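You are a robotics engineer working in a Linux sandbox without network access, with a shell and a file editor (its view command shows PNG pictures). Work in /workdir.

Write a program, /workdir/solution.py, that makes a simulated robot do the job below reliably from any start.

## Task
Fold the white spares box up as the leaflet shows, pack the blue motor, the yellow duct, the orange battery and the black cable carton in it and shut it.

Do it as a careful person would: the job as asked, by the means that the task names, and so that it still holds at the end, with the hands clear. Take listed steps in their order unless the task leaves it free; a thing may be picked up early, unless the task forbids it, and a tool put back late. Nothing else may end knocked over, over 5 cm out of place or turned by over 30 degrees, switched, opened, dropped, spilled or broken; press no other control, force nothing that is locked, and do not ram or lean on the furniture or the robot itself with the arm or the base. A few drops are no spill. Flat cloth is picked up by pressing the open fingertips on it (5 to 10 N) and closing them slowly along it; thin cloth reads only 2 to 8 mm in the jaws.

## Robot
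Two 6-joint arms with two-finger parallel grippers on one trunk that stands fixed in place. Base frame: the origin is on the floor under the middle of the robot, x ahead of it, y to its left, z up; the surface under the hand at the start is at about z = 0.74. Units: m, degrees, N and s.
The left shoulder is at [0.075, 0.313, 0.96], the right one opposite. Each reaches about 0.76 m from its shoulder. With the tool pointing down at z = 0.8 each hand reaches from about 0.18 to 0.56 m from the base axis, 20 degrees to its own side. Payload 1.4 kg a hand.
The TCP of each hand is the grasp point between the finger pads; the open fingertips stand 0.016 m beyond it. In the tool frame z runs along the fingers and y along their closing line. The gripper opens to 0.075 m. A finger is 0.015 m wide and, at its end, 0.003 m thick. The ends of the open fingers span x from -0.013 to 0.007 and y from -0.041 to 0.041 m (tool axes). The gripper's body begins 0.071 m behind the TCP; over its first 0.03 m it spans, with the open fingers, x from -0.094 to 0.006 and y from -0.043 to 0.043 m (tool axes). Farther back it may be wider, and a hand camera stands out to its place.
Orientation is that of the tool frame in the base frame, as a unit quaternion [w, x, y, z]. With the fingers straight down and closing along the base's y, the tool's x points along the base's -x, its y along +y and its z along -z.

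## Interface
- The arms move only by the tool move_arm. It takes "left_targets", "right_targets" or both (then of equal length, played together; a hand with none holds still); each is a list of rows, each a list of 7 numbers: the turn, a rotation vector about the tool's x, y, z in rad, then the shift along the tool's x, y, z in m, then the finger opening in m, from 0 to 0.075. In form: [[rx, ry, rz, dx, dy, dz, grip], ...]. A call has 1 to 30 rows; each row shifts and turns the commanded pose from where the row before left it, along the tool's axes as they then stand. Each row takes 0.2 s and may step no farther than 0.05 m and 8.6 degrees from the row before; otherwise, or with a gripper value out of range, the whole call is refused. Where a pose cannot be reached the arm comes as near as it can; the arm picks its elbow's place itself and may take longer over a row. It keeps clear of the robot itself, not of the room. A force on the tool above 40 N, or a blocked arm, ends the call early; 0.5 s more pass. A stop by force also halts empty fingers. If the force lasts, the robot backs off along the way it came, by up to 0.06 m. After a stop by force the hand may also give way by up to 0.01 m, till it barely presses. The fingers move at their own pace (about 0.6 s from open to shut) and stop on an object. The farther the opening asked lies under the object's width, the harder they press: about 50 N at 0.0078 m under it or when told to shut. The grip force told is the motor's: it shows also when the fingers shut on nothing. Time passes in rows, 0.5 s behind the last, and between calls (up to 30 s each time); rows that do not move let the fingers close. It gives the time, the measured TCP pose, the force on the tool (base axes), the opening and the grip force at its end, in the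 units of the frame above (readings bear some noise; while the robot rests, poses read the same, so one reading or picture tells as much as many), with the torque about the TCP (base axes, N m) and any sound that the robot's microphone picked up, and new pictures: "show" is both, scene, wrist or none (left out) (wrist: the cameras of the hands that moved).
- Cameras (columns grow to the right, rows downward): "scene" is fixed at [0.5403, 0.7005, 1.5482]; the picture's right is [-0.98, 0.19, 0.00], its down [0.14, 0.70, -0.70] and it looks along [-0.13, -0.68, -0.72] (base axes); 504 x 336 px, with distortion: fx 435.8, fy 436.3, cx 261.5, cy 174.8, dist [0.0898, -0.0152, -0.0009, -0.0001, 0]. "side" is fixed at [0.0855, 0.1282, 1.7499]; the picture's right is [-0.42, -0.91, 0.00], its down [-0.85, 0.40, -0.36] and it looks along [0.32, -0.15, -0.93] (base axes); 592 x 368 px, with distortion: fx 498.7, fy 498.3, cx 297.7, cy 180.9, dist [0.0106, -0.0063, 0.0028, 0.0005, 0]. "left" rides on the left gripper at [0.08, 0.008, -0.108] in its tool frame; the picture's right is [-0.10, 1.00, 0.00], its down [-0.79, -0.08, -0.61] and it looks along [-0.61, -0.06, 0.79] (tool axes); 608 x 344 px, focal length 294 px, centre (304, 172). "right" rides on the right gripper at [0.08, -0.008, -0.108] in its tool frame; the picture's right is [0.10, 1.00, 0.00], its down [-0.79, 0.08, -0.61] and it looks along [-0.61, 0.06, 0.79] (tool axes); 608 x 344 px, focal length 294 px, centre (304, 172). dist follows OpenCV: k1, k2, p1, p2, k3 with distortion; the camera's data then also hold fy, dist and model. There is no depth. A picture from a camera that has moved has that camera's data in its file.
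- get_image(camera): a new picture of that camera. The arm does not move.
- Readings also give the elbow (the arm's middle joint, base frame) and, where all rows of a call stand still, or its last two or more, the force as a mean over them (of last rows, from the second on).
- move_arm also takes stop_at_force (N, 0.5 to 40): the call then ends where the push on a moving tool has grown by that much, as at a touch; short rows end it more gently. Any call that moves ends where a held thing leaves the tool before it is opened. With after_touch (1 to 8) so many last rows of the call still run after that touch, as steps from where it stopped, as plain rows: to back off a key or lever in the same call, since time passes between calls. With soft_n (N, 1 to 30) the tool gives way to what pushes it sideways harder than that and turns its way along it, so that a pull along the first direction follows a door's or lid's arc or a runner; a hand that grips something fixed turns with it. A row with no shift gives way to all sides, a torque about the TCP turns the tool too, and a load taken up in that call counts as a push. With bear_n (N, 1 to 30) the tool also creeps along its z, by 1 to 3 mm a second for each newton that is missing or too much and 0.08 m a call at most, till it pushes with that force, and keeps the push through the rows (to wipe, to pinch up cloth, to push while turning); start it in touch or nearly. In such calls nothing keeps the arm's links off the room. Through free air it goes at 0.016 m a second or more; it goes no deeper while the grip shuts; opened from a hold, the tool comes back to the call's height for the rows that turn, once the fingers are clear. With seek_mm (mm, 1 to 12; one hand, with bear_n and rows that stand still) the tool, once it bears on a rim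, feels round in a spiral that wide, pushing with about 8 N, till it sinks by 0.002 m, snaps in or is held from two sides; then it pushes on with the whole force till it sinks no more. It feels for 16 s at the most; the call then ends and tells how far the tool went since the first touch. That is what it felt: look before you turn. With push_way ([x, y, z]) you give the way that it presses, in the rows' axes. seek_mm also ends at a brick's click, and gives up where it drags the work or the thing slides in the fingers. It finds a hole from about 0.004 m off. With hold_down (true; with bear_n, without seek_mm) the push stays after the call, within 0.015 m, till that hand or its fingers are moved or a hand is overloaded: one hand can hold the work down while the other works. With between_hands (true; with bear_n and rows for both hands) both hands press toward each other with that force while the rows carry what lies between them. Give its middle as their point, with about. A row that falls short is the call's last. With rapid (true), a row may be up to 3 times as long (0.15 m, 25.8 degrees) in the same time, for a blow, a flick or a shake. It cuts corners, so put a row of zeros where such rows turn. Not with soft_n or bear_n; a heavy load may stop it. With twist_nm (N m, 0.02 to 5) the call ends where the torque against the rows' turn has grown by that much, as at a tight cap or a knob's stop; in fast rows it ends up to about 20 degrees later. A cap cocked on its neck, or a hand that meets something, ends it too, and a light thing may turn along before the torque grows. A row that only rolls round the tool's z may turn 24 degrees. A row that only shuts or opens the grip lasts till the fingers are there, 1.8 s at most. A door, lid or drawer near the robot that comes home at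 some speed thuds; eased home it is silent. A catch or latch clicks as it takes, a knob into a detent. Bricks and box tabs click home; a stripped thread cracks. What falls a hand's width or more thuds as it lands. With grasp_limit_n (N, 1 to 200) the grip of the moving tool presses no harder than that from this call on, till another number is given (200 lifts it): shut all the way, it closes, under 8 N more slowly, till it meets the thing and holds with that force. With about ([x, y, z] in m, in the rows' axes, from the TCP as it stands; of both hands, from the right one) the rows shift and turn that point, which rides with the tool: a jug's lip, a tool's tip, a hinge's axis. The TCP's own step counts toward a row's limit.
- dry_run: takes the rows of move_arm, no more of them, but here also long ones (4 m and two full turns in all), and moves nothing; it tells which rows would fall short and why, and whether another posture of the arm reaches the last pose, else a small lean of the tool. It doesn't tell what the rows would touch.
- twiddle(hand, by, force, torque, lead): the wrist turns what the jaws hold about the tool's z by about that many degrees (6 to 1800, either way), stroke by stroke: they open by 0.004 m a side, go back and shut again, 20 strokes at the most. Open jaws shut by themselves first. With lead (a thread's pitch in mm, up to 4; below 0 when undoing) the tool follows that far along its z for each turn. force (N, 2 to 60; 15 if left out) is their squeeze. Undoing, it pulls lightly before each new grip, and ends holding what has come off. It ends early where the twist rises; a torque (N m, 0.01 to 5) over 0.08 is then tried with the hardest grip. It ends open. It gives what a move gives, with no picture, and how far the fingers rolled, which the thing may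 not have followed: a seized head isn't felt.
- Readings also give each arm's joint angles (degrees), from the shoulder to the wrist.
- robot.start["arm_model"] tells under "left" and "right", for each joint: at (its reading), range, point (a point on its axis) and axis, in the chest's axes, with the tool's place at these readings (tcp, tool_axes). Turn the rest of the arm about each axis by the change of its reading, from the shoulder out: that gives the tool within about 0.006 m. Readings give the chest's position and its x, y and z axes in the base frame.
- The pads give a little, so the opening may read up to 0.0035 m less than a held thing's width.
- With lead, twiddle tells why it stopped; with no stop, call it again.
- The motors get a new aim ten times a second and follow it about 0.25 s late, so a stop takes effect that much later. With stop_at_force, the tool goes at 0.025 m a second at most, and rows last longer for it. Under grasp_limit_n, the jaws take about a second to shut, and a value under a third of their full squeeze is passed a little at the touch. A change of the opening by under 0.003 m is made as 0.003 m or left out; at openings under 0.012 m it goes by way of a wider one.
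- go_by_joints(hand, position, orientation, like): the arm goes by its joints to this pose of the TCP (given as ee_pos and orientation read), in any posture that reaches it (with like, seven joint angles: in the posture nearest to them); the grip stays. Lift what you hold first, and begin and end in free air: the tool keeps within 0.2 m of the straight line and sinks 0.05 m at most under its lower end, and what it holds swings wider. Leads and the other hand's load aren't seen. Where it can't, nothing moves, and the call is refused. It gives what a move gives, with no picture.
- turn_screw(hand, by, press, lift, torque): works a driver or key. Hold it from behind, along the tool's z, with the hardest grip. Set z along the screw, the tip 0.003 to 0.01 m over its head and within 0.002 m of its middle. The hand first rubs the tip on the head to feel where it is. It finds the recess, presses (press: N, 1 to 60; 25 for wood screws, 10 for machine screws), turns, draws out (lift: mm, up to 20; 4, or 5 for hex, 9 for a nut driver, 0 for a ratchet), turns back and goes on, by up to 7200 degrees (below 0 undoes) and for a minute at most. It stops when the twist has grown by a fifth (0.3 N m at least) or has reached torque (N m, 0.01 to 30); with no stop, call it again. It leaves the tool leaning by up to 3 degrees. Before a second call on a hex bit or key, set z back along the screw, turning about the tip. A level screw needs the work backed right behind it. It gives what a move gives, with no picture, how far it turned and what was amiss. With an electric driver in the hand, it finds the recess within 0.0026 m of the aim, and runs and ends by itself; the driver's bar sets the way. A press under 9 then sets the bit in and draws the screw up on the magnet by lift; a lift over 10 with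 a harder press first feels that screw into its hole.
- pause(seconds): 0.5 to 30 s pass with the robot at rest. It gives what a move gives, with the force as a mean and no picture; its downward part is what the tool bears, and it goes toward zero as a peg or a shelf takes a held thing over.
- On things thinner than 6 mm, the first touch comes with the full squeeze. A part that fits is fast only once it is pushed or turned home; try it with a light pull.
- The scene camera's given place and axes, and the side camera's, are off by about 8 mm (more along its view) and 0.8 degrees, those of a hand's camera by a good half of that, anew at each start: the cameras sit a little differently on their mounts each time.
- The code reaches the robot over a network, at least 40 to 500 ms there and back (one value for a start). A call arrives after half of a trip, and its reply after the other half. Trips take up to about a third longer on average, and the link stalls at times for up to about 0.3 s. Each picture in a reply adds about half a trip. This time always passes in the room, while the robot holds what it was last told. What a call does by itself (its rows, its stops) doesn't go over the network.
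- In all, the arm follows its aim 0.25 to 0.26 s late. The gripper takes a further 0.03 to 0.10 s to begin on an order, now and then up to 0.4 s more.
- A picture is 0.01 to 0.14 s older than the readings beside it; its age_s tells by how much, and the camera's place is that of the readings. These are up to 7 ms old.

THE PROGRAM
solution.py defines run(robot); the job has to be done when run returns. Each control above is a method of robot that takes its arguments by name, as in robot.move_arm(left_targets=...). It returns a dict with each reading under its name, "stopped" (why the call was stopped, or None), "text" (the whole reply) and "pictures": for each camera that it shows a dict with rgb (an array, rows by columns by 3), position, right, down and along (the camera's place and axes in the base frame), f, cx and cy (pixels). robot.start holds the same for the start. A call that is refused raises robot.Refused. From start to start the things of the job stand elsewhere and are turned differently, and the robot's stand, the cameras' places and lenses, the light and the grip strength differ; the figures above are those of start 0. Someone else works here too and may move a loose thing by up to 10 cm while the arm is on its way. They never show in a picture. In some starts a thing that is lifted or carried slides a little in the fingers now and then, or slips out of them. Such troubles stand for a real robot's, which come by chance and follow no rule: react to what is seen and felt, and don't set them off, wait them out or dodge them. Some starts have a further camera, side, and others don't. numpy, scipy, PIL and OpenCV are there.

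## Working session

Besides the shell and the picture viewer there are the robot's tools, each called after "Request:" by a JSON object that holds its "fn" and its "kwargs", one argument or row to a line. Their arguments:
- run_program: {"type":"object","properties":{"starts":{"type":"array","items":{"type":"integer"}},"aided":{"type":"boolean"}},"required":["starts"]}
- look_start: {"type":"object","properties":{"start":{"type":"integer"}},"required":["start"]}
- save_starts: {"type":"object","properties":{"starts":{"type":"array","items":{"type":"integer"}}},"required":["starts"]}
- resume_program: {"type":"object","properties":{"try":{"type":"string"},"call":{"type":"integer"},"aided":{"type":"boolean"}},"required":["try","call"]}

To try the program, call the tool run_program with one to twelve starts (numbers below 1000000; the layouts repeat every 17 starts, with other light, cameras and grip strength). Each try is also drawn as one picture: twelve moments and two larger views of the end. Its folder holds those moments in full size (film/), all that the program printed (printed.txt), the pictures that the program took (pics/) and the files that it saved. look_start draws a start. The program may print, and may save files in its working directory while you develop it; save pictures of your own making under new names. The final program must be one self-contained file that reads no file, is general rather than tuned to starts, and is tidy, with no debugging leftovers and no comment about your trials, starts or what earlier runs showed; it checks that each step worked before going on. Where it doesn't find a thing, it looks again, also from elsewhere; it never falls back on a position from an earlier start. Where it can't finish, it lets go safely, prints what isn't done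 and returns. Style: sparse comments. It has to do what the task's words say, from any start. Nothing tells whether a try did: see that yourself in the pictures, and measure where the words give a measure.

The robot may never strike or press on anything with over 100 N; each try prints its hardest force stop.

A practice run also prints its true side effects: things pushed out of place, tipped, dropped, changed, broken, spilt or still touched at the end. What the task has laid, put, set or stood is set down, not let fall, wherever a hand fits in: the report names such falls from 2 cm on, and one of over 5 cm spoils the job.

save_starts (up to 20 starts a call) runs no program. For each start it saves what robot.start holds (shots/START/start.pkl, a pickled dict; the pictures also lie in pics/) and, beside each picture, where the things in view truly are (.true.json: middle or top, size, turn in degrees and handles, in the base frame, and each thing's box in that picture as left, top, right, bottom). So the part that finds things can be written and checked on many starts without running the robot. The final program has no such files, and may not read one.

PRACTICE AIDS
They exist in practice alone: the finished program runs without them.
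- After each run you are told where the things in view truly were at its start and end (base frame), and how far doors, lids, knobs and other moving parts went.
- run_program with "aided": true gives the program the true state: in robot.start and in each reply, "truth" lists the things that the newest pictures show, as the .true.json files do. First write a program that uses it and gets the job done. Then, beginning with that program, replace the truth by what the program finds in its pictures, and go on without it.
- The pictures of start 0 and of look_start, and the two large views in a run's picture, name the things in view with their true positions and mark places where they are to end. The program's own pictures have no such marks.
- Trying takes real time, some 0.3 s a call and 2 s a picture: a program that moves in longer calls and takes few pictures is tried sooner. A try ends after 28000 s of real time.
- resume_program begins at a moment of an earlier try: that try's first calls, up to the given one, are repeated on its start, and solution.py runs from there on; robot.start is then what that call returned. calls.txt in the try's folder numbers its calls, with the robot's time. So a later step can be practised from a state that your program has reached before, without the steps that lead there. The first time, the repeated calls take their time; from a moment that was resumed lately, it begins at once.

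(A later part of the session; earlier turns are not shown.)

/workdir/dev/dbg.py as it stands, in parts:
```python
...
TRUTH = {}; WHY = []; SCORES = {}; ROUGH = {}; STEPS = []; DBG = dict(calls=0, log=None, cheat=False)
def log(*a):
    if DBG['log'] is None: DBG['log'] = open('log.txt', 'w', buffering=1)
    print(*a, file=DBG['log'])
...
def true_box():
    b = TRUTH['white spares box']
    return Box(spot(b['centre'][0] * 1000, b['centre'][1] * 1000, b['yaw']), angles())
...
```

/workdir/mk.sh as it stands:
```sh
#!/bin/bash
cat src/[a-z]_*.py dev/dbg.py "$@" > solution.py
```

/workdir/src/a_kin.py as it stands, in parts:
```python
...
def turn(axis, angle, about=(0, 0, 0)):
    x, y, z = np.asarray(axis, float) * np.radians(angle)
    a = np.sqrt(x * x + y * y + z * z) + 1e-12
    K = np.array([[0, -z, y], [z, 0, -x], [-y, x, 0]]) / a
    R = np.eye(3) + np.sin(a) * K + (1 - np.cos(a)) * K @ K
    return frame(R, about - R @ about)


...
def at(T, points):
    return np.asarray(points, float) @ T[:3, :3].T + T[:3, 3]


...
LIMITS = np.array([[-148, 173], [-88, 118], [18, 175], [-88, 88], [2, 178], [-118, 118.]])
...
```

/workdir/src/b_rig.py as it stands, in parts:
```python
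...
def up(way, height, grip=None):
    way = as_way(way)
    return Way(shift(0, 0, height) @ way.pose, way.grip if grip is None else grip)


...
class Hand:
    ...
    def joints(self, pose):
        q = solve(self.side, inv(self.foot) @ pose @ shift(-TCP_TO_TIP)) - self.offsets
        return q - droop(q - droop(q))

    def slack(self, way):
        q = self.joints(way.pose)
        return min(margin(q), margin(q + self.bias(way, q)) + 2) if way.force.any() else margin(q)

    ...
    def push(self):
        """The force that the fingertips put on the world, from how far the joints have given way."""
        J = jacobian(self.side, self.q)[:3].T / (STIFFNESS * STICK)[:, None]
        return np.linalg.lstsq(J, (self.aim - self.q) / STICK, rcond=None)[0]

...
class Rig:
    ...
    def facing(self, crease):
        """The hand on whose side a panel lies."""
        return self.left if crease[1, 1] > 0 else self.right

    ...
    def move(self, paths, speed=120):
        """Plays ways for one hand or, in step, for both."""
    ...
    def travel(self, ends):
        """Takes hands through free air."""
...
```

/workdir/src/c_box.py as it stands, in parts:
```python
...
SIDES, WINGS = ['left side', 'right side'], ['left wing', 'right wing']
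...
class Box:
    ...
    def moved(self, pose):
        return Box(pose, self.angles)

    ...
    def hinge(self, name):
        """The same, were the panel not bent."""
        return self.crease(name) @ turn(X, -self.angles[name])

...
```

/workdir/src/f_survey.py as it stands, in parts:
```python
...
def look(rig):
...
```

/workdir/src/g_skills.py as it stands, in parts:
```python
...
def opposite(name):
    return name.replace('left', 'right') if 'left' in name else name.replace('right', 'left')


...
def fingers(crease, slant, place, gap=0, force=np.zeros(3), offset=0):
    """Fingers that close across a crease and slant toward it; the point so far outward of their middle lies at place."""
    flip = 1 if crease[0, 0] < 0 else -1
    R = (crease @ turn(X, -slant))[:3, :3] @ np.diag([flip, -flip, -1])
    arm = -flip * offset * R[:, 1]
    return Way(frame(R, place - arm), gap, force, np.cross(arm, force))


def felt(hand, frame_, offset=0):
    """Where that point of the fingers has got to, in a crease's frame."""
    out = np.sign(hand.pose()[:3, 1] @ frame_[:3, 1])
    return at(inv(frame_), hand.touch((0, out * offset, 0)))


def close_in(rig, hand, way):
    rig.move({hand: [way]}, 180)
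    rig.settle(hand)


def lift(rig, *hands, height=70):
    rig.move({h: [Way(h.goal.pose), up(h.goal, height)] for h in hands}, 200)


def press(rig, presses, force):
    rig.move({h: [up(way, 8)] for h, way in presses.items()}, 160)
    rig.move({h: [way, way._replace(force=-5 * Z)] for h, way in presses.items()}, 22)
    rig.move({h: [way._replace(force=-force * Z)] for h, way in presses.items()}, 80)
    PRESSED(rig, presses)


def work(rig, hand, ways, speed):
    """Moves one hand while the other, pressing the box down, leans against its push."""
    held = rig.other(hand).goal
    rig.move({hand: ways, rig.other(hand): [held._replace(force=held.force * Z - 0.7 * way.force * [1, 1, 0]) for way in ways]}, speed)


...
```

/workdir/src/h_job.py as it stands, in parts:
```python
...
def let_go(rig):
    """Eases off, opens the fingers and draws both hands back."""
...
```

```bash
cd /workdir && cat > dev/p.py <<'EOF'
_prise = prise_side
def prise_side(rig, name):
    if rig.rehearsing: return _prise(rig, name)
    for name in SIDES:
        crease, far = rig.box.hinge(name), rig.box.hinge(opposite(name))
        hand, holder, hold = rig.facing(far), rig.facing(crease), fingers(crease, 15, at(crease, (0, 21, 1.5)))
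        def way(angle, out, height, inward=0, across=0, down=0):
            edge = far @ turn(X, angle, (0, -203, 0))
            for slant in range(least, 50, 2):
                way = fingers(edge, slant, at(edge, (0, out, height)), 30, edge[:3, :3] @ (0, -inward, across) - down * Z, 15)
                if hand.joints(way.pose)[3] < LIMITS[3, 1] - 6:
                    used.append(slant)
                    return way
            return way
        least, used = 10, []
        try:
            rig.travel({hand: up(way(0, 50, 0), 65), holder: up(hold, 65)})
            press(rig, {holder: hold}, 20)
            for least, N in ((10, 3.5), (2, 3.5), (2, 7), (10, 7), (24, 7), (24, 3.5), (-6, 7), (40, 5)):
                used = []
                if min(hand.slack(way(a, 45, 0)) for a in (0, 14)) < 3: log('  TRY', name, hand.name, least, N, 'unreachable'); continue
                close_in(rig, hand, way(0, 50, 6))
                rig.move({hand: [way(0, 50, -1.5), way(0, 49, -1.5, down=5)]}, 25)
                height = felt(hand, far, 15)[2]
                work(rig, hand, [way(0, 41.5, height, N + 1, 0, 2)], 20)
                e = felt(hand, far, 15); out = []
                for angles_ in ((2,), (5,), (9, 13)):
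                    work(rig, hand, [way(angle, 41.5, height, N, 0.5) for angle in angles_], 60)
                    b = TRUTH['white spares box']
                    out.append(f"{b['tilt']}/{1000 * b['centre'][2] - 741:.0f} N{-hand.push() @ far[:3, 1]:.1f}")
                log('  TRY', name, hand.name, least, sorted(set(used)), N, 'edge', e, round(height, 1), *out, felt(hand, far @ turn(X, 13, (0, -203, 0)), 15))
                work(rig, hand, [way(4, 41.5, height + 2, 1.5), way(3, 54, height + 2)], 100)
                t = true_box(); rig.box = rig.box.moved(rig.gauge @ t.pose); far = rig.box.hinge(opposite(name))
            lift(rig, hand, holder)
        except Trouble as t:
            log('trouble', t); let_go(rig)
        look(rig)
    raise SystemExit
EOF
./mk.sh dev/p.py
```

```text
(no output)
```

Request:
{"fn": "run_program", "kwargs": {
  "starts": [0,6,7,8,9,10],
  "aided": true
}}

```text
start 0: the program ran to its end; ended at 365 s after 263 calls; force stops 0; side effects: none; picture: runs/068_start0/film.png
truly, at the start (base frame, m): white spares box middle [0.442, 0.069, 0.741], turned 101.0 degrees; blue motor middle [0.34, 0.307, 0.754], turned -18.0 degrees; white spares box inside top [0.44, 0.069, 0.743], turned 101.0 degrees; yellow duct middle [0.546, 0.265, 0.753], turned 122.0 degrees; orange battery middle [0.26, -0.199, 0.75], turned -120.0 degrees; black cable carton middle [0.348, -0.211, 0.749], turned -78.0 degrees; white spares box left lid wing middle [0.309, -0.071, 0.741], turned to 0.0 degrees (shut 90.0, open 0.0); white spares box left back ear middle [0.387, -0.066, 0.741], turned to 0.0 degrees (shut 90.0, open 0.0); spinner nut middle [0.315, 0.505, 0.749], turned -90.0 degrees; white spares box left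 side middle [0.465, -0.051, 0.741], turned to 0.0 degrees (shut 90.0, open 0.0); white spares box lid middle [0.29, 0.04, 0.741], turned to -0.0 degrees (shut 90.0, open 0.0); white spares box lid flap middle [0.221, 0.026, 0.741], turned to 0.0 degrees (shut 90.0, open 0.0); guard ring nut middle [0.31, 0.585, 0.746], turned -90.0 degrees; white spares box back wall middle [0.363, 0.054, 0.741], turned to -0.0 degrees (shut 90.0, open 0.0); desk fan motor middle [0.31, 0.67, 0.778], turned -90.0 degrees; white spares box left front ear middle [0.545, -0.035, 0.741], turned to -0.0 degrees (shut 90.0, open 0.0)
truly, at the end (base frame, m): white spares box middle [0.441, 0.068, 0.742], turned 101.0 degrees; blue motor middle [0.38, 0.39, 0.754], turned -3.0 degrees; white spares box inside top [0.439, 0.068, 0.743], turned 101.0 degrees; yellow duct middle [0.546, 0.265, 0.753], turned 122.0 degrees; orange battery middle [0.26, -0.199, 0.75], turned -120.0 degrees; black cable carton middle [0.512, -0.215, 0.749], turned -169.0 degrees; white spares box right side middle [0.418, 0.188, 0.741], turned to 0.0 degrees (shut 90.0, open 0.0); white spares box right back ear middle [0.34, 0.173, 0.742], turned to 0.7 degrees (shut 90.0, open 0.0); white spares box left back ear middle [0.386, -0.066, 0.742], turned to 0.4 degrees (shut 90.0, open 0.0); white spares box left lid wing middle [0.308, -0.071, 0.742], turned to 1.2 degrees (shut 90.0, open 0.0); white spares box right front ear middle [0.498, 0.203, 0.742], turned to 0.2 degrees (shut 90.0, open 0.0); white spares box left side middle [0.463, -0.052, 0.742], turned to -0.0 degrees (shut 90.0, open 0.0); white spares box right lid wing middle [0.266, 0.149, 0.742], turned to 1.4 degrees (shut 90.0, open 0.0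); white spares box back wall middle [0.362, 0.053, 0.742], turned to 0.1 degrees (shut 90.0, open 0.0); white spares box left front ear middle [0.543, -0.036, 0.742], turned to 0.1 degrees (shut 90.0, open 0.0); white spares box lid middle [0.289, 0.04, 0.742], turned to -0.1 degrees (shut 90.0, open 0.0)
truly, parts that move: white spares box left lid wing turns from 90 (shut) to 0 (open) degrees: 0 at the start, 0 to 1.9 on the way, 1.2 at the end; white spares box left back ear turns from 90 (shut) to 0 (open) degrees: 0 at the start, 0 to 0.4 on the way, 0.4 at the end; white spares box left side turns from 90 (shut) to 0 (open) degrees: 0 at the start, -0.1 to 12.5 on the way, -0 at the end; white spares box lid turns from 90 (shut) to 0 (open) degrees: -0 at the start, -0.1 to -0 on the way, -0.1 at the end; white spares box lid flap turns from 90 (shut) to 0 (open) degrees: 0 at the start, 0 to 0 on the way, 0 at the end; white spares box back wall turns from 90 (shut) to 0 (open) degrees: -0 at the start, -0 to 3.2 on the way, 0.1 at the end; white spares box left front ear turns from 90 (shut) to 0 (open) degrees: -0 at the start, -0 to 0.2 on the way, 0.1 at the end; white spares box right back ear turns from 90 (shut) to 0 (open) degrees: 0 at the start, 0 to 0.7 on the way, 0.7 at the end
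debug stop

start 6: the program ran to its end; ended at 326 s after 253 calls; force stops 0; side effects: none; picture: runs/068_start6/film.png
truly, at the start (base frame, m): white spares box middle [0.371, -0.07, 0.741], turned -108.0 degrees; blue motor middle [0.477, 0.234, 0.754], turned -65.0 degrees; white spares box inside top [0.373, -0.071, 0.743], turned -108.0 degrees; yellow duct middle [0.441, 0.118, 0.753], turned -11.0 degrees; orange battery middle [0.321, -0.312, 0.75], turned -59.0 degrees; black cable carton middle [0.488, -0.353, 0.749], turned -95.0 degrees; white spares box right side middle [0.333, -0.186, 0.741], turned to 0.0 degrees (shut 90.0, open 0.0); white spares box right back ear middle [0.408, -0.211, 0.741], turned to 0.0 degrees (shut 90.0, open 0.0); white spares box right front ear middle [0.256, -0.16, 0.741], turned to -0.0 degrees (shut 90.0, open 0.0); white spares box right lid wing middle [0.485, -0.226, 0.741], turned to 0.0 degrees (shut 90.0, open 0.0); white spares box left front ear middle [0.332, 0.071, 0.741], turned to -0.0 degrees (shut 90.0, open 0.0); white spares box inner wall middle [0.251, -0.03, 0.741], turned to -0.0 degrees (shut 90.0, open 0.0); white spares box back wall middle [0.447, -0.095, 0.741], turned to -0.0 degrees (shut 90.0, open 0.0); white spares box wall top middle [0.273, -0.037, 0.741], turned to -0.0 degrees (shut 90.0, open 0.0); white spares box front wall middle [0.296, -0.045, 0.741], turned to -0.0 degrees (shut 90.0, open 0.0); white spares box left side middle [0.41, 0.046, 0.741], turned to 0.0 degrees (shut 90.0, open 0.0)
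truly, at the end (base frame, m): white spares box middle [0.372, -0.07, 0.742], turned -108.0 degrees; blue motor middle [0.311, 0.293, 0.754], turned -57.0 degrees; white spares box inside top [0.373, -0.071, 0.743], turned -108.0 degrees; yellow duct middle [0.52, 0.262, 0.753], turned 9.0 degrees; orange battery middle [0.321, -0.312, 0.75], turned -59.0 degrees; black cable carton middle [0.488, -0.353, 0.749], turned -95.0 degrees; white spares box right side middle [0.333, -0.186, 0.741], turned to -0.0 degrees (shut 90.0, open 0.0); white spares box right back ear middle [0.408, -0.211, 0.742], turned to 0.9 degrees (shut 90.0, open 0.0); white spares box right front ear middle [0.256, -0.16, 0.742], turned to 0.4 degrees (shut 90.0, open 0.0); white spares box left front ear middle [0.333, 0.071, 0.742], turned to 0.0 degrees (shut 90.0, open 0.0); spinner nut middle [0.365, 0.355, 0.749], turned -90.0 degrees; white spares box left side middle [0.41, 0.046, 0.742], turned to -0.1 degrees (shut 90.0, open 0.0); white spares box right lid wing middle [0.485, -0.226, 0.742], turned to 1.4 degrees (shut 90.0, open 0.0); white spares box back wall middle [0.447, -0.095, 0.742], turned to 0.1 degrees (shut 90.0, open 0.0); white spares box front wall middle [0.296, -0.045, 0.742], turned to 0.7 degrees (shut 90.0, open 0.0); white spares box inner wall middle [0.251, -0.03, 0.742], turned to -0.0 degrees (shut 90.0, open 0.0)
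truly, parts that move: white spares box right side turns from 90 (shut) to 0 (open) degrees: 0 at the start, -0.1 to 12.8 on the way, -0 at the end; white spares box right back ear turns from 90 (shut) to 0 (open) degrees: 0 at the start, 0 to 0.9 on the way, 0.9 at the end; white spares box right front ear turns from 90 (shut) to 0 (open) degrees: -0 at the start, -0.1 to 0.4 on the way, 0.4 at the end; white spares box right lid wing turns from 90 (shut) to 0 (open) degrees: 0 at the start, 0 to 1.8 on the way, 1.4 at the end; white spares box left front ear turns from 90 (shut) to 0 (open) degrees: -0 at the start, -0.1 to 0.3 on the way, 0 at the end; white spares box inner wall turns from 90 (shut) to 0 (open) degrees: -0 at the start, -0 to -0 on the way, -0 at the end; white spares box back wall turns from 90 (shut) to 0 (open) degrees: -0 at the start, -0 to 3.2 on the way, 0.1 at the end; white spares box wall top turns from 90 (shut) to 0 (open) degrees: -0 at the start, -0 to -0 on the way, -0 at the end
debug stop

start 7: the program ran to its end; ended at 466 s after 314 calls; force stops 0; side effects: none; picture: runs/068_start7/film.png
truly, at the start (base frame, m): white spares box middle [0.41, 0.022, 0.741], turned 159.0 degrees; blue motor middle [0.324, 0.259, 0.754], turned -72.0 degrees; white spares box inside top [0.41, 0.021, 0.743], turned 159.0 degrees; yellow duct middle [0.596, 0.156, 0.753], turned -93.0 degrees; orange battery middle [0.651, -0.354, 0.75], turned 143.0 degrees; black cable carton middle [0.437, -0.332, 0.749], turned -13.0 degrees; white spares box right front ear middle [0.326, 0.142, 0.741], turned to -0.0 degrees (shut 90.0, open 0.0); white spares box right side middle [0.296, 0.066, 0.741], turned to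 0.0 degrees (shut 90.0, open 0.0); white spares box front wall middle [0.439, 0.097, 0.741], turned to -0.0 degrees (shut 90.0, open 0.0); white spares box wall top middle [0.447, 0.119, 0.741], turned to -0.0 degrees (shut 90.0, open 0.0); white spares box right back ear middle [0.268, -0.008, 0.741], turned to 0.0 degrees (shut 90.0, open 0.0); white spares box inner wall middle [0.456, 0.141, 0.741], turned to 0.0 degrees (shut 90.0, open 0.0); white spares box back wall middle [0.382, -0.052, 0.741], turned to -0.0 degrees (shut 90.0, open 0.0); white spares box right lid wing middle [0.25, -0.084, 0.741], turned to 0.0 degrees (shut 90.0, open 0.0); white spares box lid middle [0.355, -0.122, 0.741], turned to -0.0 degrees (shut 90.0, open 0.0); white spares box left front ear middle [0.553, 0.055, 0.741], turned to -0.0 degrees (shut 90.0, open 0.0)
truly, at the end (base frame, m): white spares box middle [0.405, 0.01, 0.742], turned 107.0 degrees; blue motor middle [0.304, 0.289, 0.754], turned -65.0 degrees; white spares box inside top [0.403, 0.009, 0.743], turned 107.0 degrees; yellow duct middle [0.596, 0.156, 0.753], turned -93.0 degrees; orange battery middle [0.514, -0.258, 0.75], turned -174.0 degrees; black cable carton middle [0.437, -0.332, 0.749], turned -13.0 degrees; spinner nut middle [0.365, 0.355, 0.749], turned -90.0 degrees; white spares box left lid wing middle [0.287, -0.143, 0.742], turned to 1.1 degrees (shut 90.0, open 0.0); white spares box left back ear middle [0.364, -0.13, 0.742], turned to 0.2 degrees (shut 90.0, open 0.0); white spares box right side middle [0.37, 0.127, 0.741], turned to 0.0 degrees (shut 90.0, open 0.0); white spares box right front ear middle [0.448, 0.15, 0.742], turned to 0.3 degrees (shut 90.0, open 0.0); white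 spares box right back ear middle [0.294, 0.104, 0.742], turned to 0.6 degrees (shut 90.0, open 0.0); white spares box left side middle [0.44, -0.107, 0.742], turned to -0.1 degrees (shut 90.0, open 0.0); guard ring nut middle [0.36, 0.435, 0.746], turned -90.0 degrees; white spares box lid middle [0.257, -0.035, 0.742], turned to -0.1 degrees (shut 90.0, open 0.0); front guard middle [0.515, 0.395, 0.767], turned -90.0 degrees
truly, parts that move: white spares box right front ear turns from 90 (shut) to 0 (open) degrees: -0 at the start, -0.1 to 0.3 on the way, 0.3 at the end; white spares box right side turns from 90 (shut) to 0 (open) degrees: 0 at the start, -0.1 to 12.6 on the way, 0 at the end; white spares box front wall turns from 90 (shut) to 0 (open) degrees: -0 at the start, -0 to 0.9 on the way, 0.4 at the end; white spares box wall top turns from 90 (shut) to 0 (open) degrees: -0 at the start, -0 to 0.1 on the way, 0 at the end; white spares box right back ear turns from 90 (shut) to 0 (open) degrees: 0 at the start, 0 to 0.6 on the way, 0.6 at the end; white spares box inner wall turns from 90 (shut) to 0 (open) degrees: 0 at the start, 0 to 0 on the way, 0 at the end; white spares box back wall turns from 90 (shut) to 0 (open) degrees: -0 at the start, -0 to 3.2 on the way, 0.1 at the end; white spares box right lid wing turns from 90 (shut) to 0 (open) degrees: 0 at the start, 0 to 1.9 on the way, 1.4 at the end
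debug stop

start 8: the program ran to its end; ended at 404 s after 286 calls; force stops 0; side effects: none; picture: runs/068_start8/film.png
truly, at the start (base frame, m): white spares box middle [0.296, 0.027, 0.741], turned -80.0 degrees; blue motor middle [0.314, 0.23, 0.754], turned 98.0 degrees; white spares box inside top [0.298, 0.027, 0.743], turned -80.0 degrees; yellow duct middle [0.318, 0.329, 0.753], turned 74.0 degrees; orange battery middle [0.524, -0.238, 0.75], turned 112.0 degrees; black cable carton middle [0.323, -0.209, 0.749], turned 122.0 degrees; white spares box right side middle [0.318, -0.094, 0.741], turned to 0.0 degrees (shut 90.0, open 0.0); white spares box right front ear middle [0.238, -0.108, 0.741], turned to 0.0 degrees (shut 90.0, open 0.0); white spares box left back ear middle [0.353, 0.16, 0.741], turned to 0.0 degrees (shut 90.0, open 0.0); white spares box right back ear middle [0.396, -0.08, 0.741], turned to 0.0 degrees (shut 90.0, open 0.0); white spares box left side middle [0.275, 0.147, 0.741], turned to 0.0 degrees (shut 90.0, open 0.0); white spares box left lid wing middle [0.431, 0.164, 0.741], turned to 0.0 degrees (shut 90.0, open 0.0); white spares box front wall middle [0.218, 0.013, 0.741], turned to -0.0 degrees (shut 90.0, open 0.0); white spares box left front ear middle [0.195, 0.132, 0.741], turned to -0.0 degrees (shut 90.0, open 0.0); white spares box wall top middle [0.194, 0.008, 0.741], turned to -0.0 degrees (shut 90.0, open 0.0); white spares box right lid wing middle [0.47, -0.056, 0.741], turned to 0.0 degrees (shut 90.0, open 0.0)
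truly, at the end (base frame, m): white spares box middle [0.339, 0.014, 0.741], turned -86.0 degrees; blue motor middle [0.398, 0.356, 0.754], turned 123.0 degrees; white spares box inside top [0.341, 0.014, 0.743], turned -86.0 degrees; yellow duct middle [0.318, 0.329, 0.753], turned 74.0 degrees; orange battery middle [0.524, -0.238, 0.75], turned 112.0 degrees; black cable carton middle [0.395, -0.268, 0.749], turned -175.0 degrees; white spares box right front ear middle [0.267, -0.114, 0.742], turned to 0.3 degrees (shut 90.0, open 0.0); white spares box left side middle [0.33, 0.135, 0.742], turned to 1.0 degrees (shut 90.0, open 0.0); white spares box left front ear middle [0.249, 0.129, 0.742], turned to 0.2 degrees (shut 90.0, open 0.0); white spares box right side middle [0.348, -0.108, 0.742], turned to 0.0 degrees (shut 90.0, open 0.0); white spares box left back ear middle [0.409, 0.141, 0.742], turned to 0.5 degrees (shut 90.0, open 0.0); white spares box right back ear middle [0.427, -0.102, 0.742], turned to 0.6 degrees (shut 90.0, open 0.0); spinner nut middle [0.315, 0.455, 0.749], turned -90.0 degrees; white spares box front wall middle [0.26, 0.008, 0.742], turned to 0.7 degrees (shut 90.0, open 0.0); white spares box left lid wing middle [0.487, 0.137, 0.742], turned to 1.2 degrees (shut 90.0, open 0.0); white spares box wall top middle [0.236, 0.006, 0.742], turned to -0.0 degrees (shut 90.0, open 0.0)
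truly, parts that move: white spares box right side turns from 90 (shut) to 0 (open) degrees: 0 at the start, -0.1 to 12.7 on the way, 0 at the end; white spares box right front ear turns from 90 (shut) to 0 (open) degrees: 0 at the start, -0.1 to 0.3 on the way, 0.3 at the end; white spares box left back ear turns from 90 (shut) to 0 (open) degrees: 0 at the start, 0 to 0.7 on the way, 0.5 at the end; white spares box right back ear turns from 90 (shut) to 0 (open) degrees: 0 at the start, 0 to 0.6 on the way, 0.6 at the end; white spares box left side turns from 90 (shut) to 0 (open) degrees: 0 at the start, -0.1 to 12.4 on the way, 1 at the end; white spares box left lid wing turns from 90 (shut) to 0 (open) degrees: 0 at the start, 0 to 1.9 on the way, 1.2 at the end; white spares box front wall turns from 90 (shut) to 0 (open) degrees: -0 at the start, -0 to 1.2 on the way, 0.7 at the end; white spares box left front ear turns from 90 (shut) to 0 (open) degrees: -0 at the start, -0 to 0.3 on the way, 0.2 at the end
debug stop

start 9: the program ran to its end; ended at 381 s after 306 calls; force stops 0; side effects: none; picture: runs/068_start9/film.png
truly, at the start (base frame, m): white spares box middle [0.372, -0.009, 0.741], turned -178.0 degrees; blue motor middle [0.363, 0.293, 0.754], turned 112.0 degrees; white spares box inside top [0.372, -0.011, 0.743], turned -178.0 degrees; yellow duct middle [0.234, 0.279, 0.753], turned -159.0 degrees; orange battery middle [0.263, -0.267, 0.75], turned -101.0 degrees; black cable carton middle [0.477, -0.306, 0.749], turned -77.0 degrees; white spares box lid middle [0.377, -0.163, 0.741], turned to -0.0 degrees (shut 90.0, open 0.0); white spares box lid flap middle [0.38, -0.233, 0.741], turned to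 0.0 degrees (shut 90.0, open 0.0); white spares box inner wall middle [0.368, 0.118, 0.741], turned to 0.0 degrees (shut 90.0, open 0.0); white spares box right lid wing middle [0.266, -0.169, 0.741], turned to 0.0 degrees (shut 90.0, open 0.0); white spares box wall top middle [0.369, 0.095, 0.741], turned to -0.0 degrees (shut 90.0, open 0.0); white spares box back wall middle [0.375, -0.089, 0.741], turned to -0.0 degrees (shut 90.0, open 0.0); white spares box front wall middle [0.37, 0.071, 0.741], turned to -0.0 degrees (shut 90.0, open 0.0); white spares box right back ear middle [0.253, -0.092, 0.741], turned to 0.0 degrees (shut 90.0, open 0.0); white spares box left lid wing middle [0.489, -0.162, 0.741], turned to 0.0 degrees (shut 90.0, open 0.0); white spares box right front ear middle [0.248, 0.068, 0.741], turned to -0.0 degrees (shut 90.0, open 0.0)
truly, at the end (base frame, m): white spares box middle [0.39, 0.009, 0.742], turned 113.0 degrees; blue motor middle [0.333, 0.339, 0.754], turned 122.0 degrees; white spares box inside top [0.389, 0.009, 0.743], turned 113.0 degrees; yellow duct middle [0.234, 0.279, 0.753], turned -159.0 degrees; orange battery middle [0.379, -0.317, 0.75], turned 177.0 degrees; black cable carton middle [0.477, -0.306, 0.749], turned -77.0 degrees; white spares box left lid wing middle [0.289, -0.155, 0.742], turned to 1.2 degrees (shut 90.0, open 0.0); white spares box left back ear middle [0.365, -0.134, 0.742], turned to 0.3 degrees (shut 90.0, open 0.0); white spares box right side middle [0.343, 0.122, 0.742], turned to -0.0 degrees (shut 90.0, open 0.0); white spares box right front ear middle [0.418, 0.154, 0.742], turned to 0.3 degrees (shut 90.0, open 0.0); spinner nut middle [0.315, 0.405, 0.749], turned -90.0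 degrees; white spares box right back ear middle [0.27, 0.091, 0.742], turned to 1.0 degrees (shut 90.0, open 0.0); white spares box left side middle [0.438, -0.103, 0.741], turned to -0.0 degrees (shut 90.0, open 0.0); white spares box lid middle [0.248, -0.051, 0.742], turned to -0.0 degrees (shut 90.0, open 0.0); white spares box back wall middle [0.317, -0.022, 0.742], turned to 0.1 degrees (shut 90.0, open 0.0); white spares box lid flap middle [0.184, -0.078, 0.742], turned to 0.6 degrees (shut 90.0, open 0.0)
truly, parts that move: white spares box lid turns from 90 (shut) to 0 (open) degrees: -0 at the start, -0 to 0.3 on the way, -0 at the end; white spares box lid flap turns from 90 (shut) to 0 (open) degrees: 0 at the start, 0 to 0.7 on the way, 0.6 at the end; white spares box inner wall turns from 90 (shut) to 0 (open) degrees: 0 at the start, 0 to 0 on the way, -0 at the end; white spares box right lid wing turns from 90 (shut) to 0 (open) degrees: 0 at the start, 0 to 1.8 on the way, 1.4 at the end; white spares box wall top turns from 90 (shut) to 0 (open) degrees: -0 at the start, -0 to 0.6 on the way, 0.5 at the end; white spares box back wall turns from 90 (shut) to 0 (open) degrees: -0 at the start, -0 to 3.1 on the way, 0.1 at the end; white spares box front wall turns from 90 (shut) to 0 (open) degrees: -0 at the start, -0.1 to 1 on the way, 0.5 at the end; white spares box right back ear turns from 90 (shut) to 0 (open) degrees: 0 at the start, 0 to 1 on the way, 1 at the end
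debug stop

start 10: the program ran to its end; ended at 349 s after 271 calls; force stops 0; side effects: none; picture: runs/068_start10/film.png
truly, at the start (base frame, m): white spares box middle [0.258, -0.127, 0.741], turned -90.0 degrees; blue motor middle [0.496, 0.023, 0.754], turned -42.0 degrees; white spares box inside top [0.259, -0.127, 0.743], turned -90.0 degrees; yellow duct middle [0.46, 0.225, 0.753], turned 76.0 degrees; orange battery middle [0.43, -0.344, 0.75], turned -67.0 degrees; black cable carton middle [0.338, -0.335, 0.749], turned 120.0 degrees; spinner nut middle [0.265, 0.355, 0.749], turned -90.0 degrees; front guard middle [0.415, 0.395, 0.767], turned -90.0 degrees; guard ring nut middle [0.26, 0.435, 0.746], turned -90.0 degrees; white spares box right back ear middle [0.336, -0.249, 0.741], turned to 0.0 degrees (shut 90.0, open 0.0); white spares box right lid wing middle [0.413, -0.24, 0.741], turned to 0.0 degrees (shut 90.0, open 0.0); white spares box right side middle [0.257, -0.249, 0.741], turned to 0.0 degrees (shut 90.0, open 0.0); white spares box back wall middle [0.337, -0.128, 0.741], turned to -0.0 degrees (shut 90.0, open 0.0); white spares box lid middle [0.412, -0.128, 0.741], turned to -0.0 degrees (shut 90.0, open 0.0); white spares box right front ear middle [0.175, -0.248, 0.741], turned to 0.0 degrees (shut 90.0, open 0.0); propeller middle [0.427, 0.565, 0.752], turned -75.0 degrees
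truly, at the end (base frame, m): white spares box middle [0.304, -0.055, 0.742], turned -88.0 degrees; blue motor middle [0.314, 0.289, 0.754], turned -13.0 degrees; white spares box inside top [0.305, -0.055, 0.743], turned -88.0 degrees; yellow duct middle [0.511, 0.272, 0.753], turned 83.0 degrees; orange battery middle [0.43, -0.344, 0.75], turned -67.0 degrees; black cable carton middle [0.338, -0.335, 0.749], turned 120.0 degrees; white spares box right side middle [0.308, -0.177, 0.741], turned to 0.0 degrees (shut 90.0, open 0.0); white spares box right front ear middle [0.226, -0.179, 0.742], turned to 0.4 degrees (shut 90.0, open 0.0); white spares box left side middle [0.299, 0.067, 0.742], turned to -0.1 degrees (shut 90.0, open 0.0); white spares box left front ear middle [0.218, 0.064, 0.742], turned to 0.0 degrees (shut 90.0, open 0.0); white spares box right back ear middle [0.387, -0.174, 0.742], turned to 0.8 degrees (shut 90.0, open 0.0); spinner nut middle [0.265, 0.355, 0.749], turned -90.0 degrees; white spares box left back ear middle [0.378, 0.07, 0.742], turned to 0.3 degrees (shut 90.0, open 0.0); white spares box right lid wing middle [0.464, -0.161, 0.742], turned to 1.4 degrees (shut 90.0, open 0.0); white spares box left lid wing middle [0.456, 0.062, 0.742], turned to 1.2 degrees (shut 90.0, open 0.0); front guard middle [0.415, 0.395, 0.767], turned -90.0 degrees
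truly, parts that move: white spares box right back ear turns from 90 (shut) to 0 (open) degrees: 0 at the start, 0 to 0.8 on the way, 0.8 at the end; white spares box right lid wing turns from 90 (shut) to 0 (open) degrees: 0 at the start, 0 to 1.4 on the way, 1.4 at the end; white spares box right side turns from 90 (shut) to 0 (open) degrees: 0 at the start, -0.1 to 12.4 on the way, 0 at the end; white spares box back wall turns from 90 (shut) to 0 (open) degrees: -0 at the start, -0 to 3.2 on the way, 0 at the end; white spares box lid turns from 90 (shut) to 0 (open) degrees: -0 at the start, -0 to -0 on the way, 0 at the end; white spares box right front ear turns from 90 (shut) to 0 (open) degrees: 0 at the start, 0 to 0.4 on the way, 0.4 at the end; white spares box front wall turns from 90 (shut) to 0 (open) degrees: -0 at the start, -0 to 1.2 on the way, 0.4 at the end; white spares box left side turns from 90 (shut) to 0 (open) degrees: 0 at the start, -0.1 to 12.6 on the way, -0.1 at the end
debug stop
```

```bash
cd /workdir; for d in runs/068_*; do echo $d; grep -E "TRY|trouble|look" $d/log.txt | cut -c1-150; done
```

```text
runs/068_start0
  TRY left side left 10 [10] 3.5 edge [ 1.  41.7  1.6] 1.3 2/3 N2.7 4/8 N2.7 13/23 N3.3 [ 1.1 41.6  1.1]
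  TRY left side left 2 [2] 3.5 edge [ 0.  41.   2.7] 2.7 2/4 N3.2 0/0 N0.6 0/0 N-0.4 [ 3.6 17.3  5.2]
  TRY left side left 2 [2] 7 edge [ 3.1 40.7  2.6] 2.2 1/2 N6.2 4/8 N6.6 0/0 N-0.0 [ 9.2 -2.7  6.9]
  TRY left side left 10 [10] 7 edge [ 0.2 41.2  2. ] 1.0 1/2 N5.7 4/8 N6.0 12/22 N6.4 [ 0.  41.1  0.1]
  TRY left side left 24 [24] 7 edge [-1.8 42.4  2.9] 1.3 1/2 N6.1 4/7 N5.6 11/21 N5.8 [-1.  41.8 -3.1]
  TRY left side left 24 [24] 3.5 edge [ 1.1 42.6  2.5] 1.7 1/3 N2.5 4/8 N2.8 12/21 N2.6 [ 1.4 41.6 -1.9]
  TRY left side left -6 [-6] 7 edge [10.2 -8.5  8.1] 6.4 0/0 N-0.4 0/0 N-0.4 0/0 N-0.4 [ 6.5 -6.   7.3]
  TRY left side left 40 [40] 5 edge [ 3.2 43.8  3.3] 1.3 1/3 N5.5 0/0 N-0.9 0/0 N-1.0 [ 0.9 18.  11.4]
  253.8 look [435.7  63.7 100.2] share 0.97 off [-0.2 -0.6 -0.1] 
  TRY right side right 10 [10] 3.5 edge [-1.2 40.6  0.3] -0.6 2/3 N2.9 5/9 N3.1 12/21 N3.0 [-1.9 40.  -3. ]
  TRY right side right 2 [2] 3.5 edge [-2.  40.3  1.5] 0.8 0/0 N0.9 0/0 N-0.3 0/0 N-0.5 [ 0.9 15.   1.7]
  TRY right side right 2 [2] 7 edge [-0.9 39.4  1.6] 0.7 1/3 N6.5 4/8 N6.4 0/0 N0.3 [ -0.6 -10.2   4.8]
  TRY right side right 10 [10] 7 edge [-0.9 40.   0.6] -0.4 1/3 N6.3 5/9 N6.5 12/22 N6.5 [-1.6 40.  -2.8]
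  TRY right side right 24 [24] 7 edge [-0.3 41.5  1. ] -0.6 0/1 N5.9 3/6 N6.1 12/22 N6.5 [-0.9 41.3 -1.2]
  TRY right side right 24 [24] 3.5 edge [-0.2 42.4  0.9] -0.4 1/2 N3.1 4/8 N3.2 11/20 N3.2 [-0.7 41.8 -4.2]
  TRY right side right -6 [-6, -4, -2] 7 edge [-0.5 -4.4  2.7] 4.6 0/0 N-0.4 0/0 N-0.6 0/0 N-2.3 [-30.4 -25.4   7.9]
  TRY right side right 40 [40] 5 edge [ 0.4 42.1  1.3] -0.9 0/1 N4.4 0/1 N-2.0 0/1 N-1.5 [ 3.5 11.5  8.3]
  364.1 look [434.9  62.8 100.1] share 0.97 off [ 0.1  0.1 -0.2] 
runs/068_start10
  148.6 look [303.8 -54.5 -87.7] share 0.96 off [-0.4 -0.3  0.4] 
  TRY left side right 10 [10] 3.5 edge [ 1.6 42.4  1.5] 1.7 2/4 N3.1 5/10 N2.9 13/23 N3.8 [ 1.4 41.4 -0.5]
  TRY left side right 2 [2] 3.5 edge [-0.5 41.9  4. ] 2.8 0/1 N0.7 0/1 N-0.3 0/1 N0.1 [-4.9 19.7  5.2]
  TRY left side right 2 [2] 7 edge [-7.7  3.   5.7] 2.7 0/1 N-0.7 0/1 N-0.7 0/1 N-0.1 [-10.6  -1.2   8.9]
  TRY left side right 10 [10] 7 edge [ 0.8 42.1  1.4] 1.5 2/4 N6.4 5/9 N6.7 12/22 N6.9 [ 0.5 41.5 -0.2]
  TRY left side right 24 [24] 7 edge [-2.5 43.6  2.6] 2.2 2/4 N7.0 5/9 N7.1 13/23 N6.4 [-3.2 42.5  1.2]
  TRY left side right 24 [24] 3.5 edge [-2.1 43.6  2.5] 2.1 2/4 N3.3 5/10 N3.5 13/23 N3.3 [-2.6 42.2  1.5]
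  TRY left side right -6 [-6] 7 edge [-11.6  -4.7   6.5] 6.9 0/1 N-0.2 0/1 N-0.2 0/1 N-0.2 [-10.6  -2.5   7.9]
  TRY left side right 40 [40] 5 edge [-2.8 44.3  3. ] 1.7 0/1 N1.1 0/1 N-0.4 0/1 N-1.6 [-0.1 19.5 13.7]
  248.1 look [303.8 -55.5 -87.7] share 0.95 off [-0.4 -0.2  0.5] 
  TRY right side left 10 [10] 3.5 edge [-0.5 43.2  1.7] 2.0 2/5 N3.2 5/10 N3.2 13/22 N3.3 [-1.1 42.8  0.6]
  TRY right side left 2 [2] 3.5 edge [ 0.4 42.9  3.1] 3.1 0/1 N0.4 0/1 N-0.3 0/1 N-0.3 [ 4.4 16.4  7.5]
  TRY right side left 2 [2] 7 edge [ 3.6 42.2  2.9] 3.1 1/3 N6.7 4/8 N6.9 12/22 N6.9 [ 3.1 41.9  0.6]
  TRY right side left 10 [10] 7 edge [ 0.4 42.7  1.9] 2.0 2/4 N6.3 5/10 N6.6 12/22 N6.6 [-0.2 42.2  0.1]
  TRY right side left 24 [24] 7 edge [ 0.7 44.1  3.8] 2.5 2/4 N7.3 5/9 N7.1 0/1 N0.8 [ 8.4  6.  18.9]
  TRY right side left 24 [24] 3.5 edge [-0.4 44.2  4.1] 2.5 2/4 N3.6 5/9 N3.3 0/1 N-0.8 [ 4.8 19.4 12.3]
  TRY right side left -6 [-6] 7 edge [ 15.3 -15.8  10.8] 7.5 0/1 N-0.1 0/1 N-0.2 0/1 N-0.2 [ 7.7 -8.6 10.9]
  TRY right side left 40 [40] 5 edge [ 0.1 46.   3.2] 2.0 0/1 N0.2 0/1 N0.4 0/1 N0.0 [ 4.7 20.  18.7]
  348.0 look [305.  -53.8 -87.7] share 0.95 off [-1.   0.   0.4] 
runs/068_start6
  TRY left side right 10 [10] 3.5 edge [-1.1 43.2  4.1] 2.7 2/4 N2.8 5/9 N3.1 13/23 N3.4 [-1.5 42.5  2.1]
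  TRY left side right 2 [2] 3.5 edge [-8.9 26.1  7. ] 4.2 0/1 N-0.5 0/1 N-0.1 0/1 N-0.3 [-7.1 16.8  8.7]
  TRY left side right 2 [2] 7 edge [-0.5 42.6  4.1] 4.1 2/4 N6.9 5/9 N7.0 0/1 N1.3 [-15.2   1.5  11.4]
  TRY left side right 10 [10] 7 edge [-1.4 43.4  2.9] 2.8 2/4 N6.6 5/10 N6.7 13/23 N6.8 [-1.8 42.7  0.7]
  TRY left side right 24 [24] 7 edge [-0.4 44.1  4.3] 3.6 2/4 N7.1 5/9 N6.7 12/22 N6.5 [-1.4 43.5  1.7]
  TRY left side right 24 [24] 3.5 edge [ 0.5 43.6  5. ] 3.4 2/4 N3.6 0/0 N2.7 0/1 N-0.5 [-7.7 19.7 13.7]
  TRY left side right -6 [-6] 7 edge [-17.4 -12.2  11.2] 8.3 0/1 N-0.3 0/1 N-0.2 0/1 N-0.3 [-12.   -7.   12.1]
  TRY left side right 40 [40] 5 edge [-2.1 45.2  4.9] 3.7 0/1 N1.6 0/1 N0.2 0/1 N-0.8 [-6.4 21.  18.4]
  228.9 look [ 375.6  -72.7 -108.5] share 0.96 off [-0.4 -0.4 -0. ] 
  TRY right side left 10 [10] 3.5 edge [-0.2 41.9  1.6] 1.0 1/3 N3.0 4/8 N3.0 12/22 N3.4 [-0.2 42.1  0.1]
  TRY right side left 2 [2] 3.5 edge [ 0.1 41.9  2.3] 2.9 0/1 N0.3 0/1 N-0.4 0/1 N-0.4 [ 1.1 16.2  4.5]
  TRY right side left 2 [2] 7 edge [-0.7 41.4  3.1] 2.7 1/2 N6.7 4/7 N6.6 0/0 N2.6 [-2.3 11.8  3.8]
  TRY right side left 10 [10] 7 edge [ 1.7 41.7  1.6] 1.2 1/3 N6.4 4/8 N6.4 13/23 N6.6 [ 2.  41.7  2.3]
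  TRY right side left 24 [24] 7 edge [-3.1 42.4  2.8] 1.5 1/2 N6.8 4/8 N6.8 12/21 N6.2 [-3.  42.3 -3.4]
  TRY right side left 24 [24] 3.5 edge [-0.3 42.9  2.2] 1.5 1/2 N2.8 4/8 N2.7 12/21 N2.9 [-0.1 42.1 -3. ]
  TRY right side left -6 [-6] 7 edge [ 4.4 -9.1  7.9] 7.0 0/0 N-0.4 0/0 N-0.6 0/0 N-0.2 [ 3.4 -6.9  6.8]
  TRY right side left 40 [40] 5 edge [ 4.1 44.   3.3] 1.6 0/1 N1.2 0/1 N-0.6 0/1 N-0.7 [-0.4 14.8 11.8]
  325.1 look [ 375.8  -71.4 -108.6] share 0.97 off [-0.5 -1.2 -0.1] 
runs/068_start7
  173.7 look [400.8  22.4 136.8] share 0.97 off [-0.2  0.  -0.3] 
  194.7 look [401.4  15.2 118.9] share 0.97 off [-1.   0.9 -0.1] 
  215.3 look [400.   13.3 106.8] share 0.97 off [-1.   1.  -0.3] 
  TRY left side left 10 [10] 3.5 edge [ 1.1 42.3  1.6] 0.6 2/3 N2.5 4/8 N2.6 12/22 N3.3 [ 1.9 41.6 -0.1]
  TRY left side left 2 [2] 3.5 edge [ 2.8 41.   2.5] 1.6 1/3 N2.7 0/0 N-0.6 0/0 N-0.4 [ 6.9 15.6  6.6]
  TRY left side left 2 [2] 7 edge [ 0.8 40.9  2.3] 1.5 1/2 N5.9 4/8 N6.7 0/0 N1.3 [9.5 0.8 7.1]
  TRY left side left 10 [10] 7 edge [ 0.3 41.6  2.2] 0.6 1/3 N6.0 5/9 N6.4 12/22 N6.7 [ 0.8 41.1 -0.8]
  TRY left side left 24 [24] 7 edge [-0.1 43.   2.8] 1.0 1/3 N6.7 4/8 N5.9 12/21 N6.2 [ 0.8 42.1 -0.3]
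  TRY left side left 24 [24] 3.5 edge [ 1.9 42.8  2.4] 0.9 1/3 N2.7 4/8 N2.6 12/21 N2.4 [ 2.9 40.8 -1.7]
  TRY left side left -6 [-6] 7 edge [ 18.  -14.1  11.1] 6.0 0/0 N-0.1 0/0 N0.0 0/0 N-0.5 [ 11.5 -10.    9.7]
  TRY left side left 40 [40] 5 edge [ 3.1 44.7  3.7] 0.9 0/1 N1.9 0/1 N2.1 0/1 N0.6 [ 6.8 21.4 16.1]
  333.9 look [400.3  14.  106.7] share 0.97 off [-0.4  0.6 -0.3] 
  TRY right side right 10 [10] 3.5 edge [ 0.8 40.3  0.8] 0.4 2/3 N2.6 5/9 N2.9 12/22 N3.2 [ 1.  39.9 -0.9]
  TRY right side right 2 [2] 3.5 edge [ 1.5 40.1  2.6] 1.7 1/3 N2.9 5/9 N3.0 0/0 N0.1 [-1.7 17.1  7.2]
  TRY right side right 2 [2] 7 edge [-1.3 39.5  1.6] 1.8 2/4 N6.5 5/9 N6.5 0/0 N0.3 [-1.9 -5.2  9.7]
  TRY right side right 10 [10] 7 edge [-0.2 40.   1. ] 0.6 2/4 N6.4 5/9 N6.4 13/23 N6.6 [ 0.1 40.1  0.5]
  TRY right side right 24 [24] 7 edge [-1.3 41.3  2.2] 0.8 2/3 N6.5 5/9 N6.3 12/22 N6.2 [-1.4 41.  -0.1]
  TRY right side right 24 [24] 3.5 edge [-0.2 41.9  1.6] 0.9 2/4 N3.2 5/9 N3.0 12/22 N2.9 [-0.4 40.8  1. ]
  TRY right side right -6 [-6] 7 edge [-0.1 -8.2  5.6] 6.1 0/0 N-0.3 0/0 N-0.3 0/0 N-0.5 [-2.8 -4.9  8.9]
  TRY right side right 40 [40] 5 edge [ 0.  42.2  2.4] 0.7 0/1 N0.5 0/1 N-0.4 0/1 N-0.9 [ 2.4 13.5 11.5]
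  464.0 look [400.2  13.8 106.8] share 0.97 off [-0.5  0.7 -0.2] 
runs/068_start8
  167.3 look [337.4  11.4 -85.6] share 0.96 off [ 0.3 -0.6  0.3] 
  TRY left side right 10 [10] 3.5 edge [ 1.4 41.1  1. ] 1.1 2/4 N2.4 5/9 N2.7 13/23 N3.0 [ 2.3 40.2 -0.1]
  TRY left side right 2 [2] 3.5 edge [-0.8 41.2  2.7] 2.2 0/1 N0.4 0/1 N-0.3 0/1 N-0.3 [-5.1 17.8  5.5]
  TRY left side right 2 [2] 7 edge [-0.4 41.   2.4] 2.5 2/4 N6.3 5/9 N6.5 0/1 N0.9 [-4.   1.  11.3]
  TRY left side right 10 [10] 7 edge [-0.6 41.8  1.4] 1.3 2/5 N6.4 5/9 N6.2 13/23 N6.4 [ 0.3 40.9 -1.1]
  TRY left side right 24 [24] 7 edge [ 0.7 42.9  2.4] 1.5 2/4 N6.8 5/9 N6.2 12/22 N6.1 [ 1.  42.2  0.5]
  TRY left side right 24 [24] 3.5 edge [ 1.5 43.3  1.6] 1.5 2/3 N2.8 5/9 N2.9 12/21 N2.5 [ 2.  41.5 -2.5]
  TRY left side right -6 [-6] 7 edge [-9.5 -6.7  7.6] 6.5 0/1 N-0.5 0/1 N-0.6 0/1 N-0.5 [-7.6 -4.8  6.9]
  TRY left side right 40 [40] 5 edge [-0.5 44.2  2.7] 1.3 2/3 N5.4 0/1 N-0.4 0/1 N-0.1 [-1.6 20.7 13. ]
  278.0 look [337.   10.9 -85.5] share 0.96 off [-0.2 -0.9  0.4] 
  TRY right side left 10 [10] 3.5 edge [-1.  43.1  2.2] 1.6 2/4 N3.3 5/10 N3.5 13/23 N3.7 [-1.2 42.9  1.6]
  TRY right side left 2 [2] 3.5 edge [ 4.3 18.5  6.8] 3.6 0/1 N-0.8 0/1 N-0.8 0/1 N-0.5 [ 6.  14.4  8.1]
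  TRY right side left 2 [2] 7 edge [11.2 -0.7 10.3] 3.6 0/1 N-0.4 0/1 N-0.7 0/1 N-0.5 [10.8 -7.6 12.7]
  TRY right side left 10 [10] 7 edge [ 1.8 43.   2. ] 1.7 2/4 N6.7 5/10 N7.1 13/23 N7.2 [ 1.9 43.1  2.3]
  TRY right side left 24 [24] 7 edge [-2.  44.3  2.7] 2.1 2/3 N6.8 5/9 N6.9 13/23 N7.3 [-1.8 43.8  2.5]
  TRY right side left 24 [24] 3.5 edge [-0.9 44.5  3.6] 2.1 2/4 N4.0 5/9 N4.2 13/23 N3.8 [-0.6 43.9  2. ]
  TRY right side left -6 [-6] 7 edge [ 13.9 -14.8  10.6] 7.9 0/1 N-0.5 0/1 N-0.1 0/1 N-0.6 [ 11.8 -10.3  15.3]
  TRY right side left 40 [40] 5 edge [ 2.2 44.8  3.5] 2.1 1/3 N4.8 0/1 N-1.9 0/1 N-2.2 [ 3.5 15.4 18.4]
  402.3 look [337.2  11.5 -85.7] share 0.97 off [ 0.2 -0.8  0.3] 
runs/068_start9
  150.1 look [372.8   5.8 161.1] share 0.97 off [ 0.4 -0.4  0.2] 
  166.8 look [381.6   9.1 133.5] share 0.97 off [ 0.2  0.5 -0.4] 
  182.9 look [389.2  11.3 113. ] share 0.97 off [1.3 0.4 0.1] 
  TRY left side left 10 [10] 3.5 edge [ 1.3 40.7  0.7] 1.1 2/4 N2.9 5/9 N3.3 12/22 N3.1 [ 0.3 40.7 -0.7]
  TRY left side left 2 [2] 3.5 edge [ 1.5 41.4  1.7] 2.7 2/4 N3.2 5/9 N3.4 0/0 N-0.3 [ 5.9 14.4  6.9]
  TRY left side left 2 [2] 7 edge [ 3.9 41.3  2. ] 1.8 2/4 N6.9 5/9 N6.7 12/22 N6.7 [ 2.8 41.6 -0.1]
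  TRY left side left 10 [10] 7 edge [ 2.7 41.7  1.2] 0.5 2/3 N6.7 5/10 N6.7 12/21 N6.6 [ 1.4 41.4 -1.8]
  TRY left side left 24 [24] 7 edge [ 3.  42.8  1.4] 1.0 2/3 N5.9 5/9 N6.2 12/22 N6.6 [ 2.1 42.1  0.2]
  TRY left side left 24 [24] 3.5 edge [ 0.4 42.8  1.2] 1.0 2/4 N2.9 5/9 N2.9 12/22 N3.2 [-0.6 41.7 -0.6]
  TRY left side left -6 [-6] 7 edge [ 15.2 -19.1   8.4] 6.8 0/0 N-0.5 0/0 N-0.3 0/0 N-0.4 [  9.3 -12.   11.3]
  TRY left side left 40 [40] 5 edge [ 1.2 44.9  1.8] -0.2 1/2 N6.4 4/7 N4.6 11/20 N4.3 [ 0.5 41.8 -1.1]
  277.4 look [388.9  11.1 113. ] share 0.97 off [ 0.9 -0.2  0.1] 
  TRY right side right 10 [10] 3.5 edge [-2.9 41.4  0.7] -0.0 1/2 N2.7 4/8 N2.9 11/21 N3.3 [-2.3 40.4 -4.6]
  TRY right side right 2 [2] 3.5 edge [-0.3 40.   2. ] 1.5 0/0 N0.7 0/0 N-0.3 0/0 N-0.1 [-2.2 16.2  3.4]
  TRY right side right 2 [2] 7 edge [-2.  39.6  1.5] 1.2 1/2 N6.4 4/7 N6.7 11/21 N7.1 [-2.6 39.3 -2.2]
  TRY right side right 10 [10] 7 edge [ 0.3 40.2  1. ] 0.3 1/2 N6.5 4/7 N6.2 12/21 N6.4 [ 0.4 39.6 -4.2]
  TRY right side right 24 [24] 7 edge [-2.  41.1  2.1] 0.4 1/1 N6.5 3/6 N6.4 11/20 N6.1 [-2.2 40.5 -4.4]
  TRY right side right 24 [24] 3.5 edge [-2.4 41.8  2.1] 0.2 1/2 N3.4 4/7 N3.3 11/20 N2.7 [-2.2 40.6 -5.6]
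  TRY right side right -6 [-6] 7 edge [-1.9 -7.7  6. ] 5.5 0/0 N-0.7 0/0 N-0.4 0/0 N-0.6 [-5.8 -5.4  8.3]
  TRY right side right 40 [40] 5 edge [-3.1 42.7  2.4] 0.8 0/1 N5.5 0/0 N-0.4 0/0 N-0.8 [ 6.6 10.7  6.2]
  380.2 look [388.9   9.7 112.8] share 0.97 off [ 0.4 -0.  -0.1] 
```

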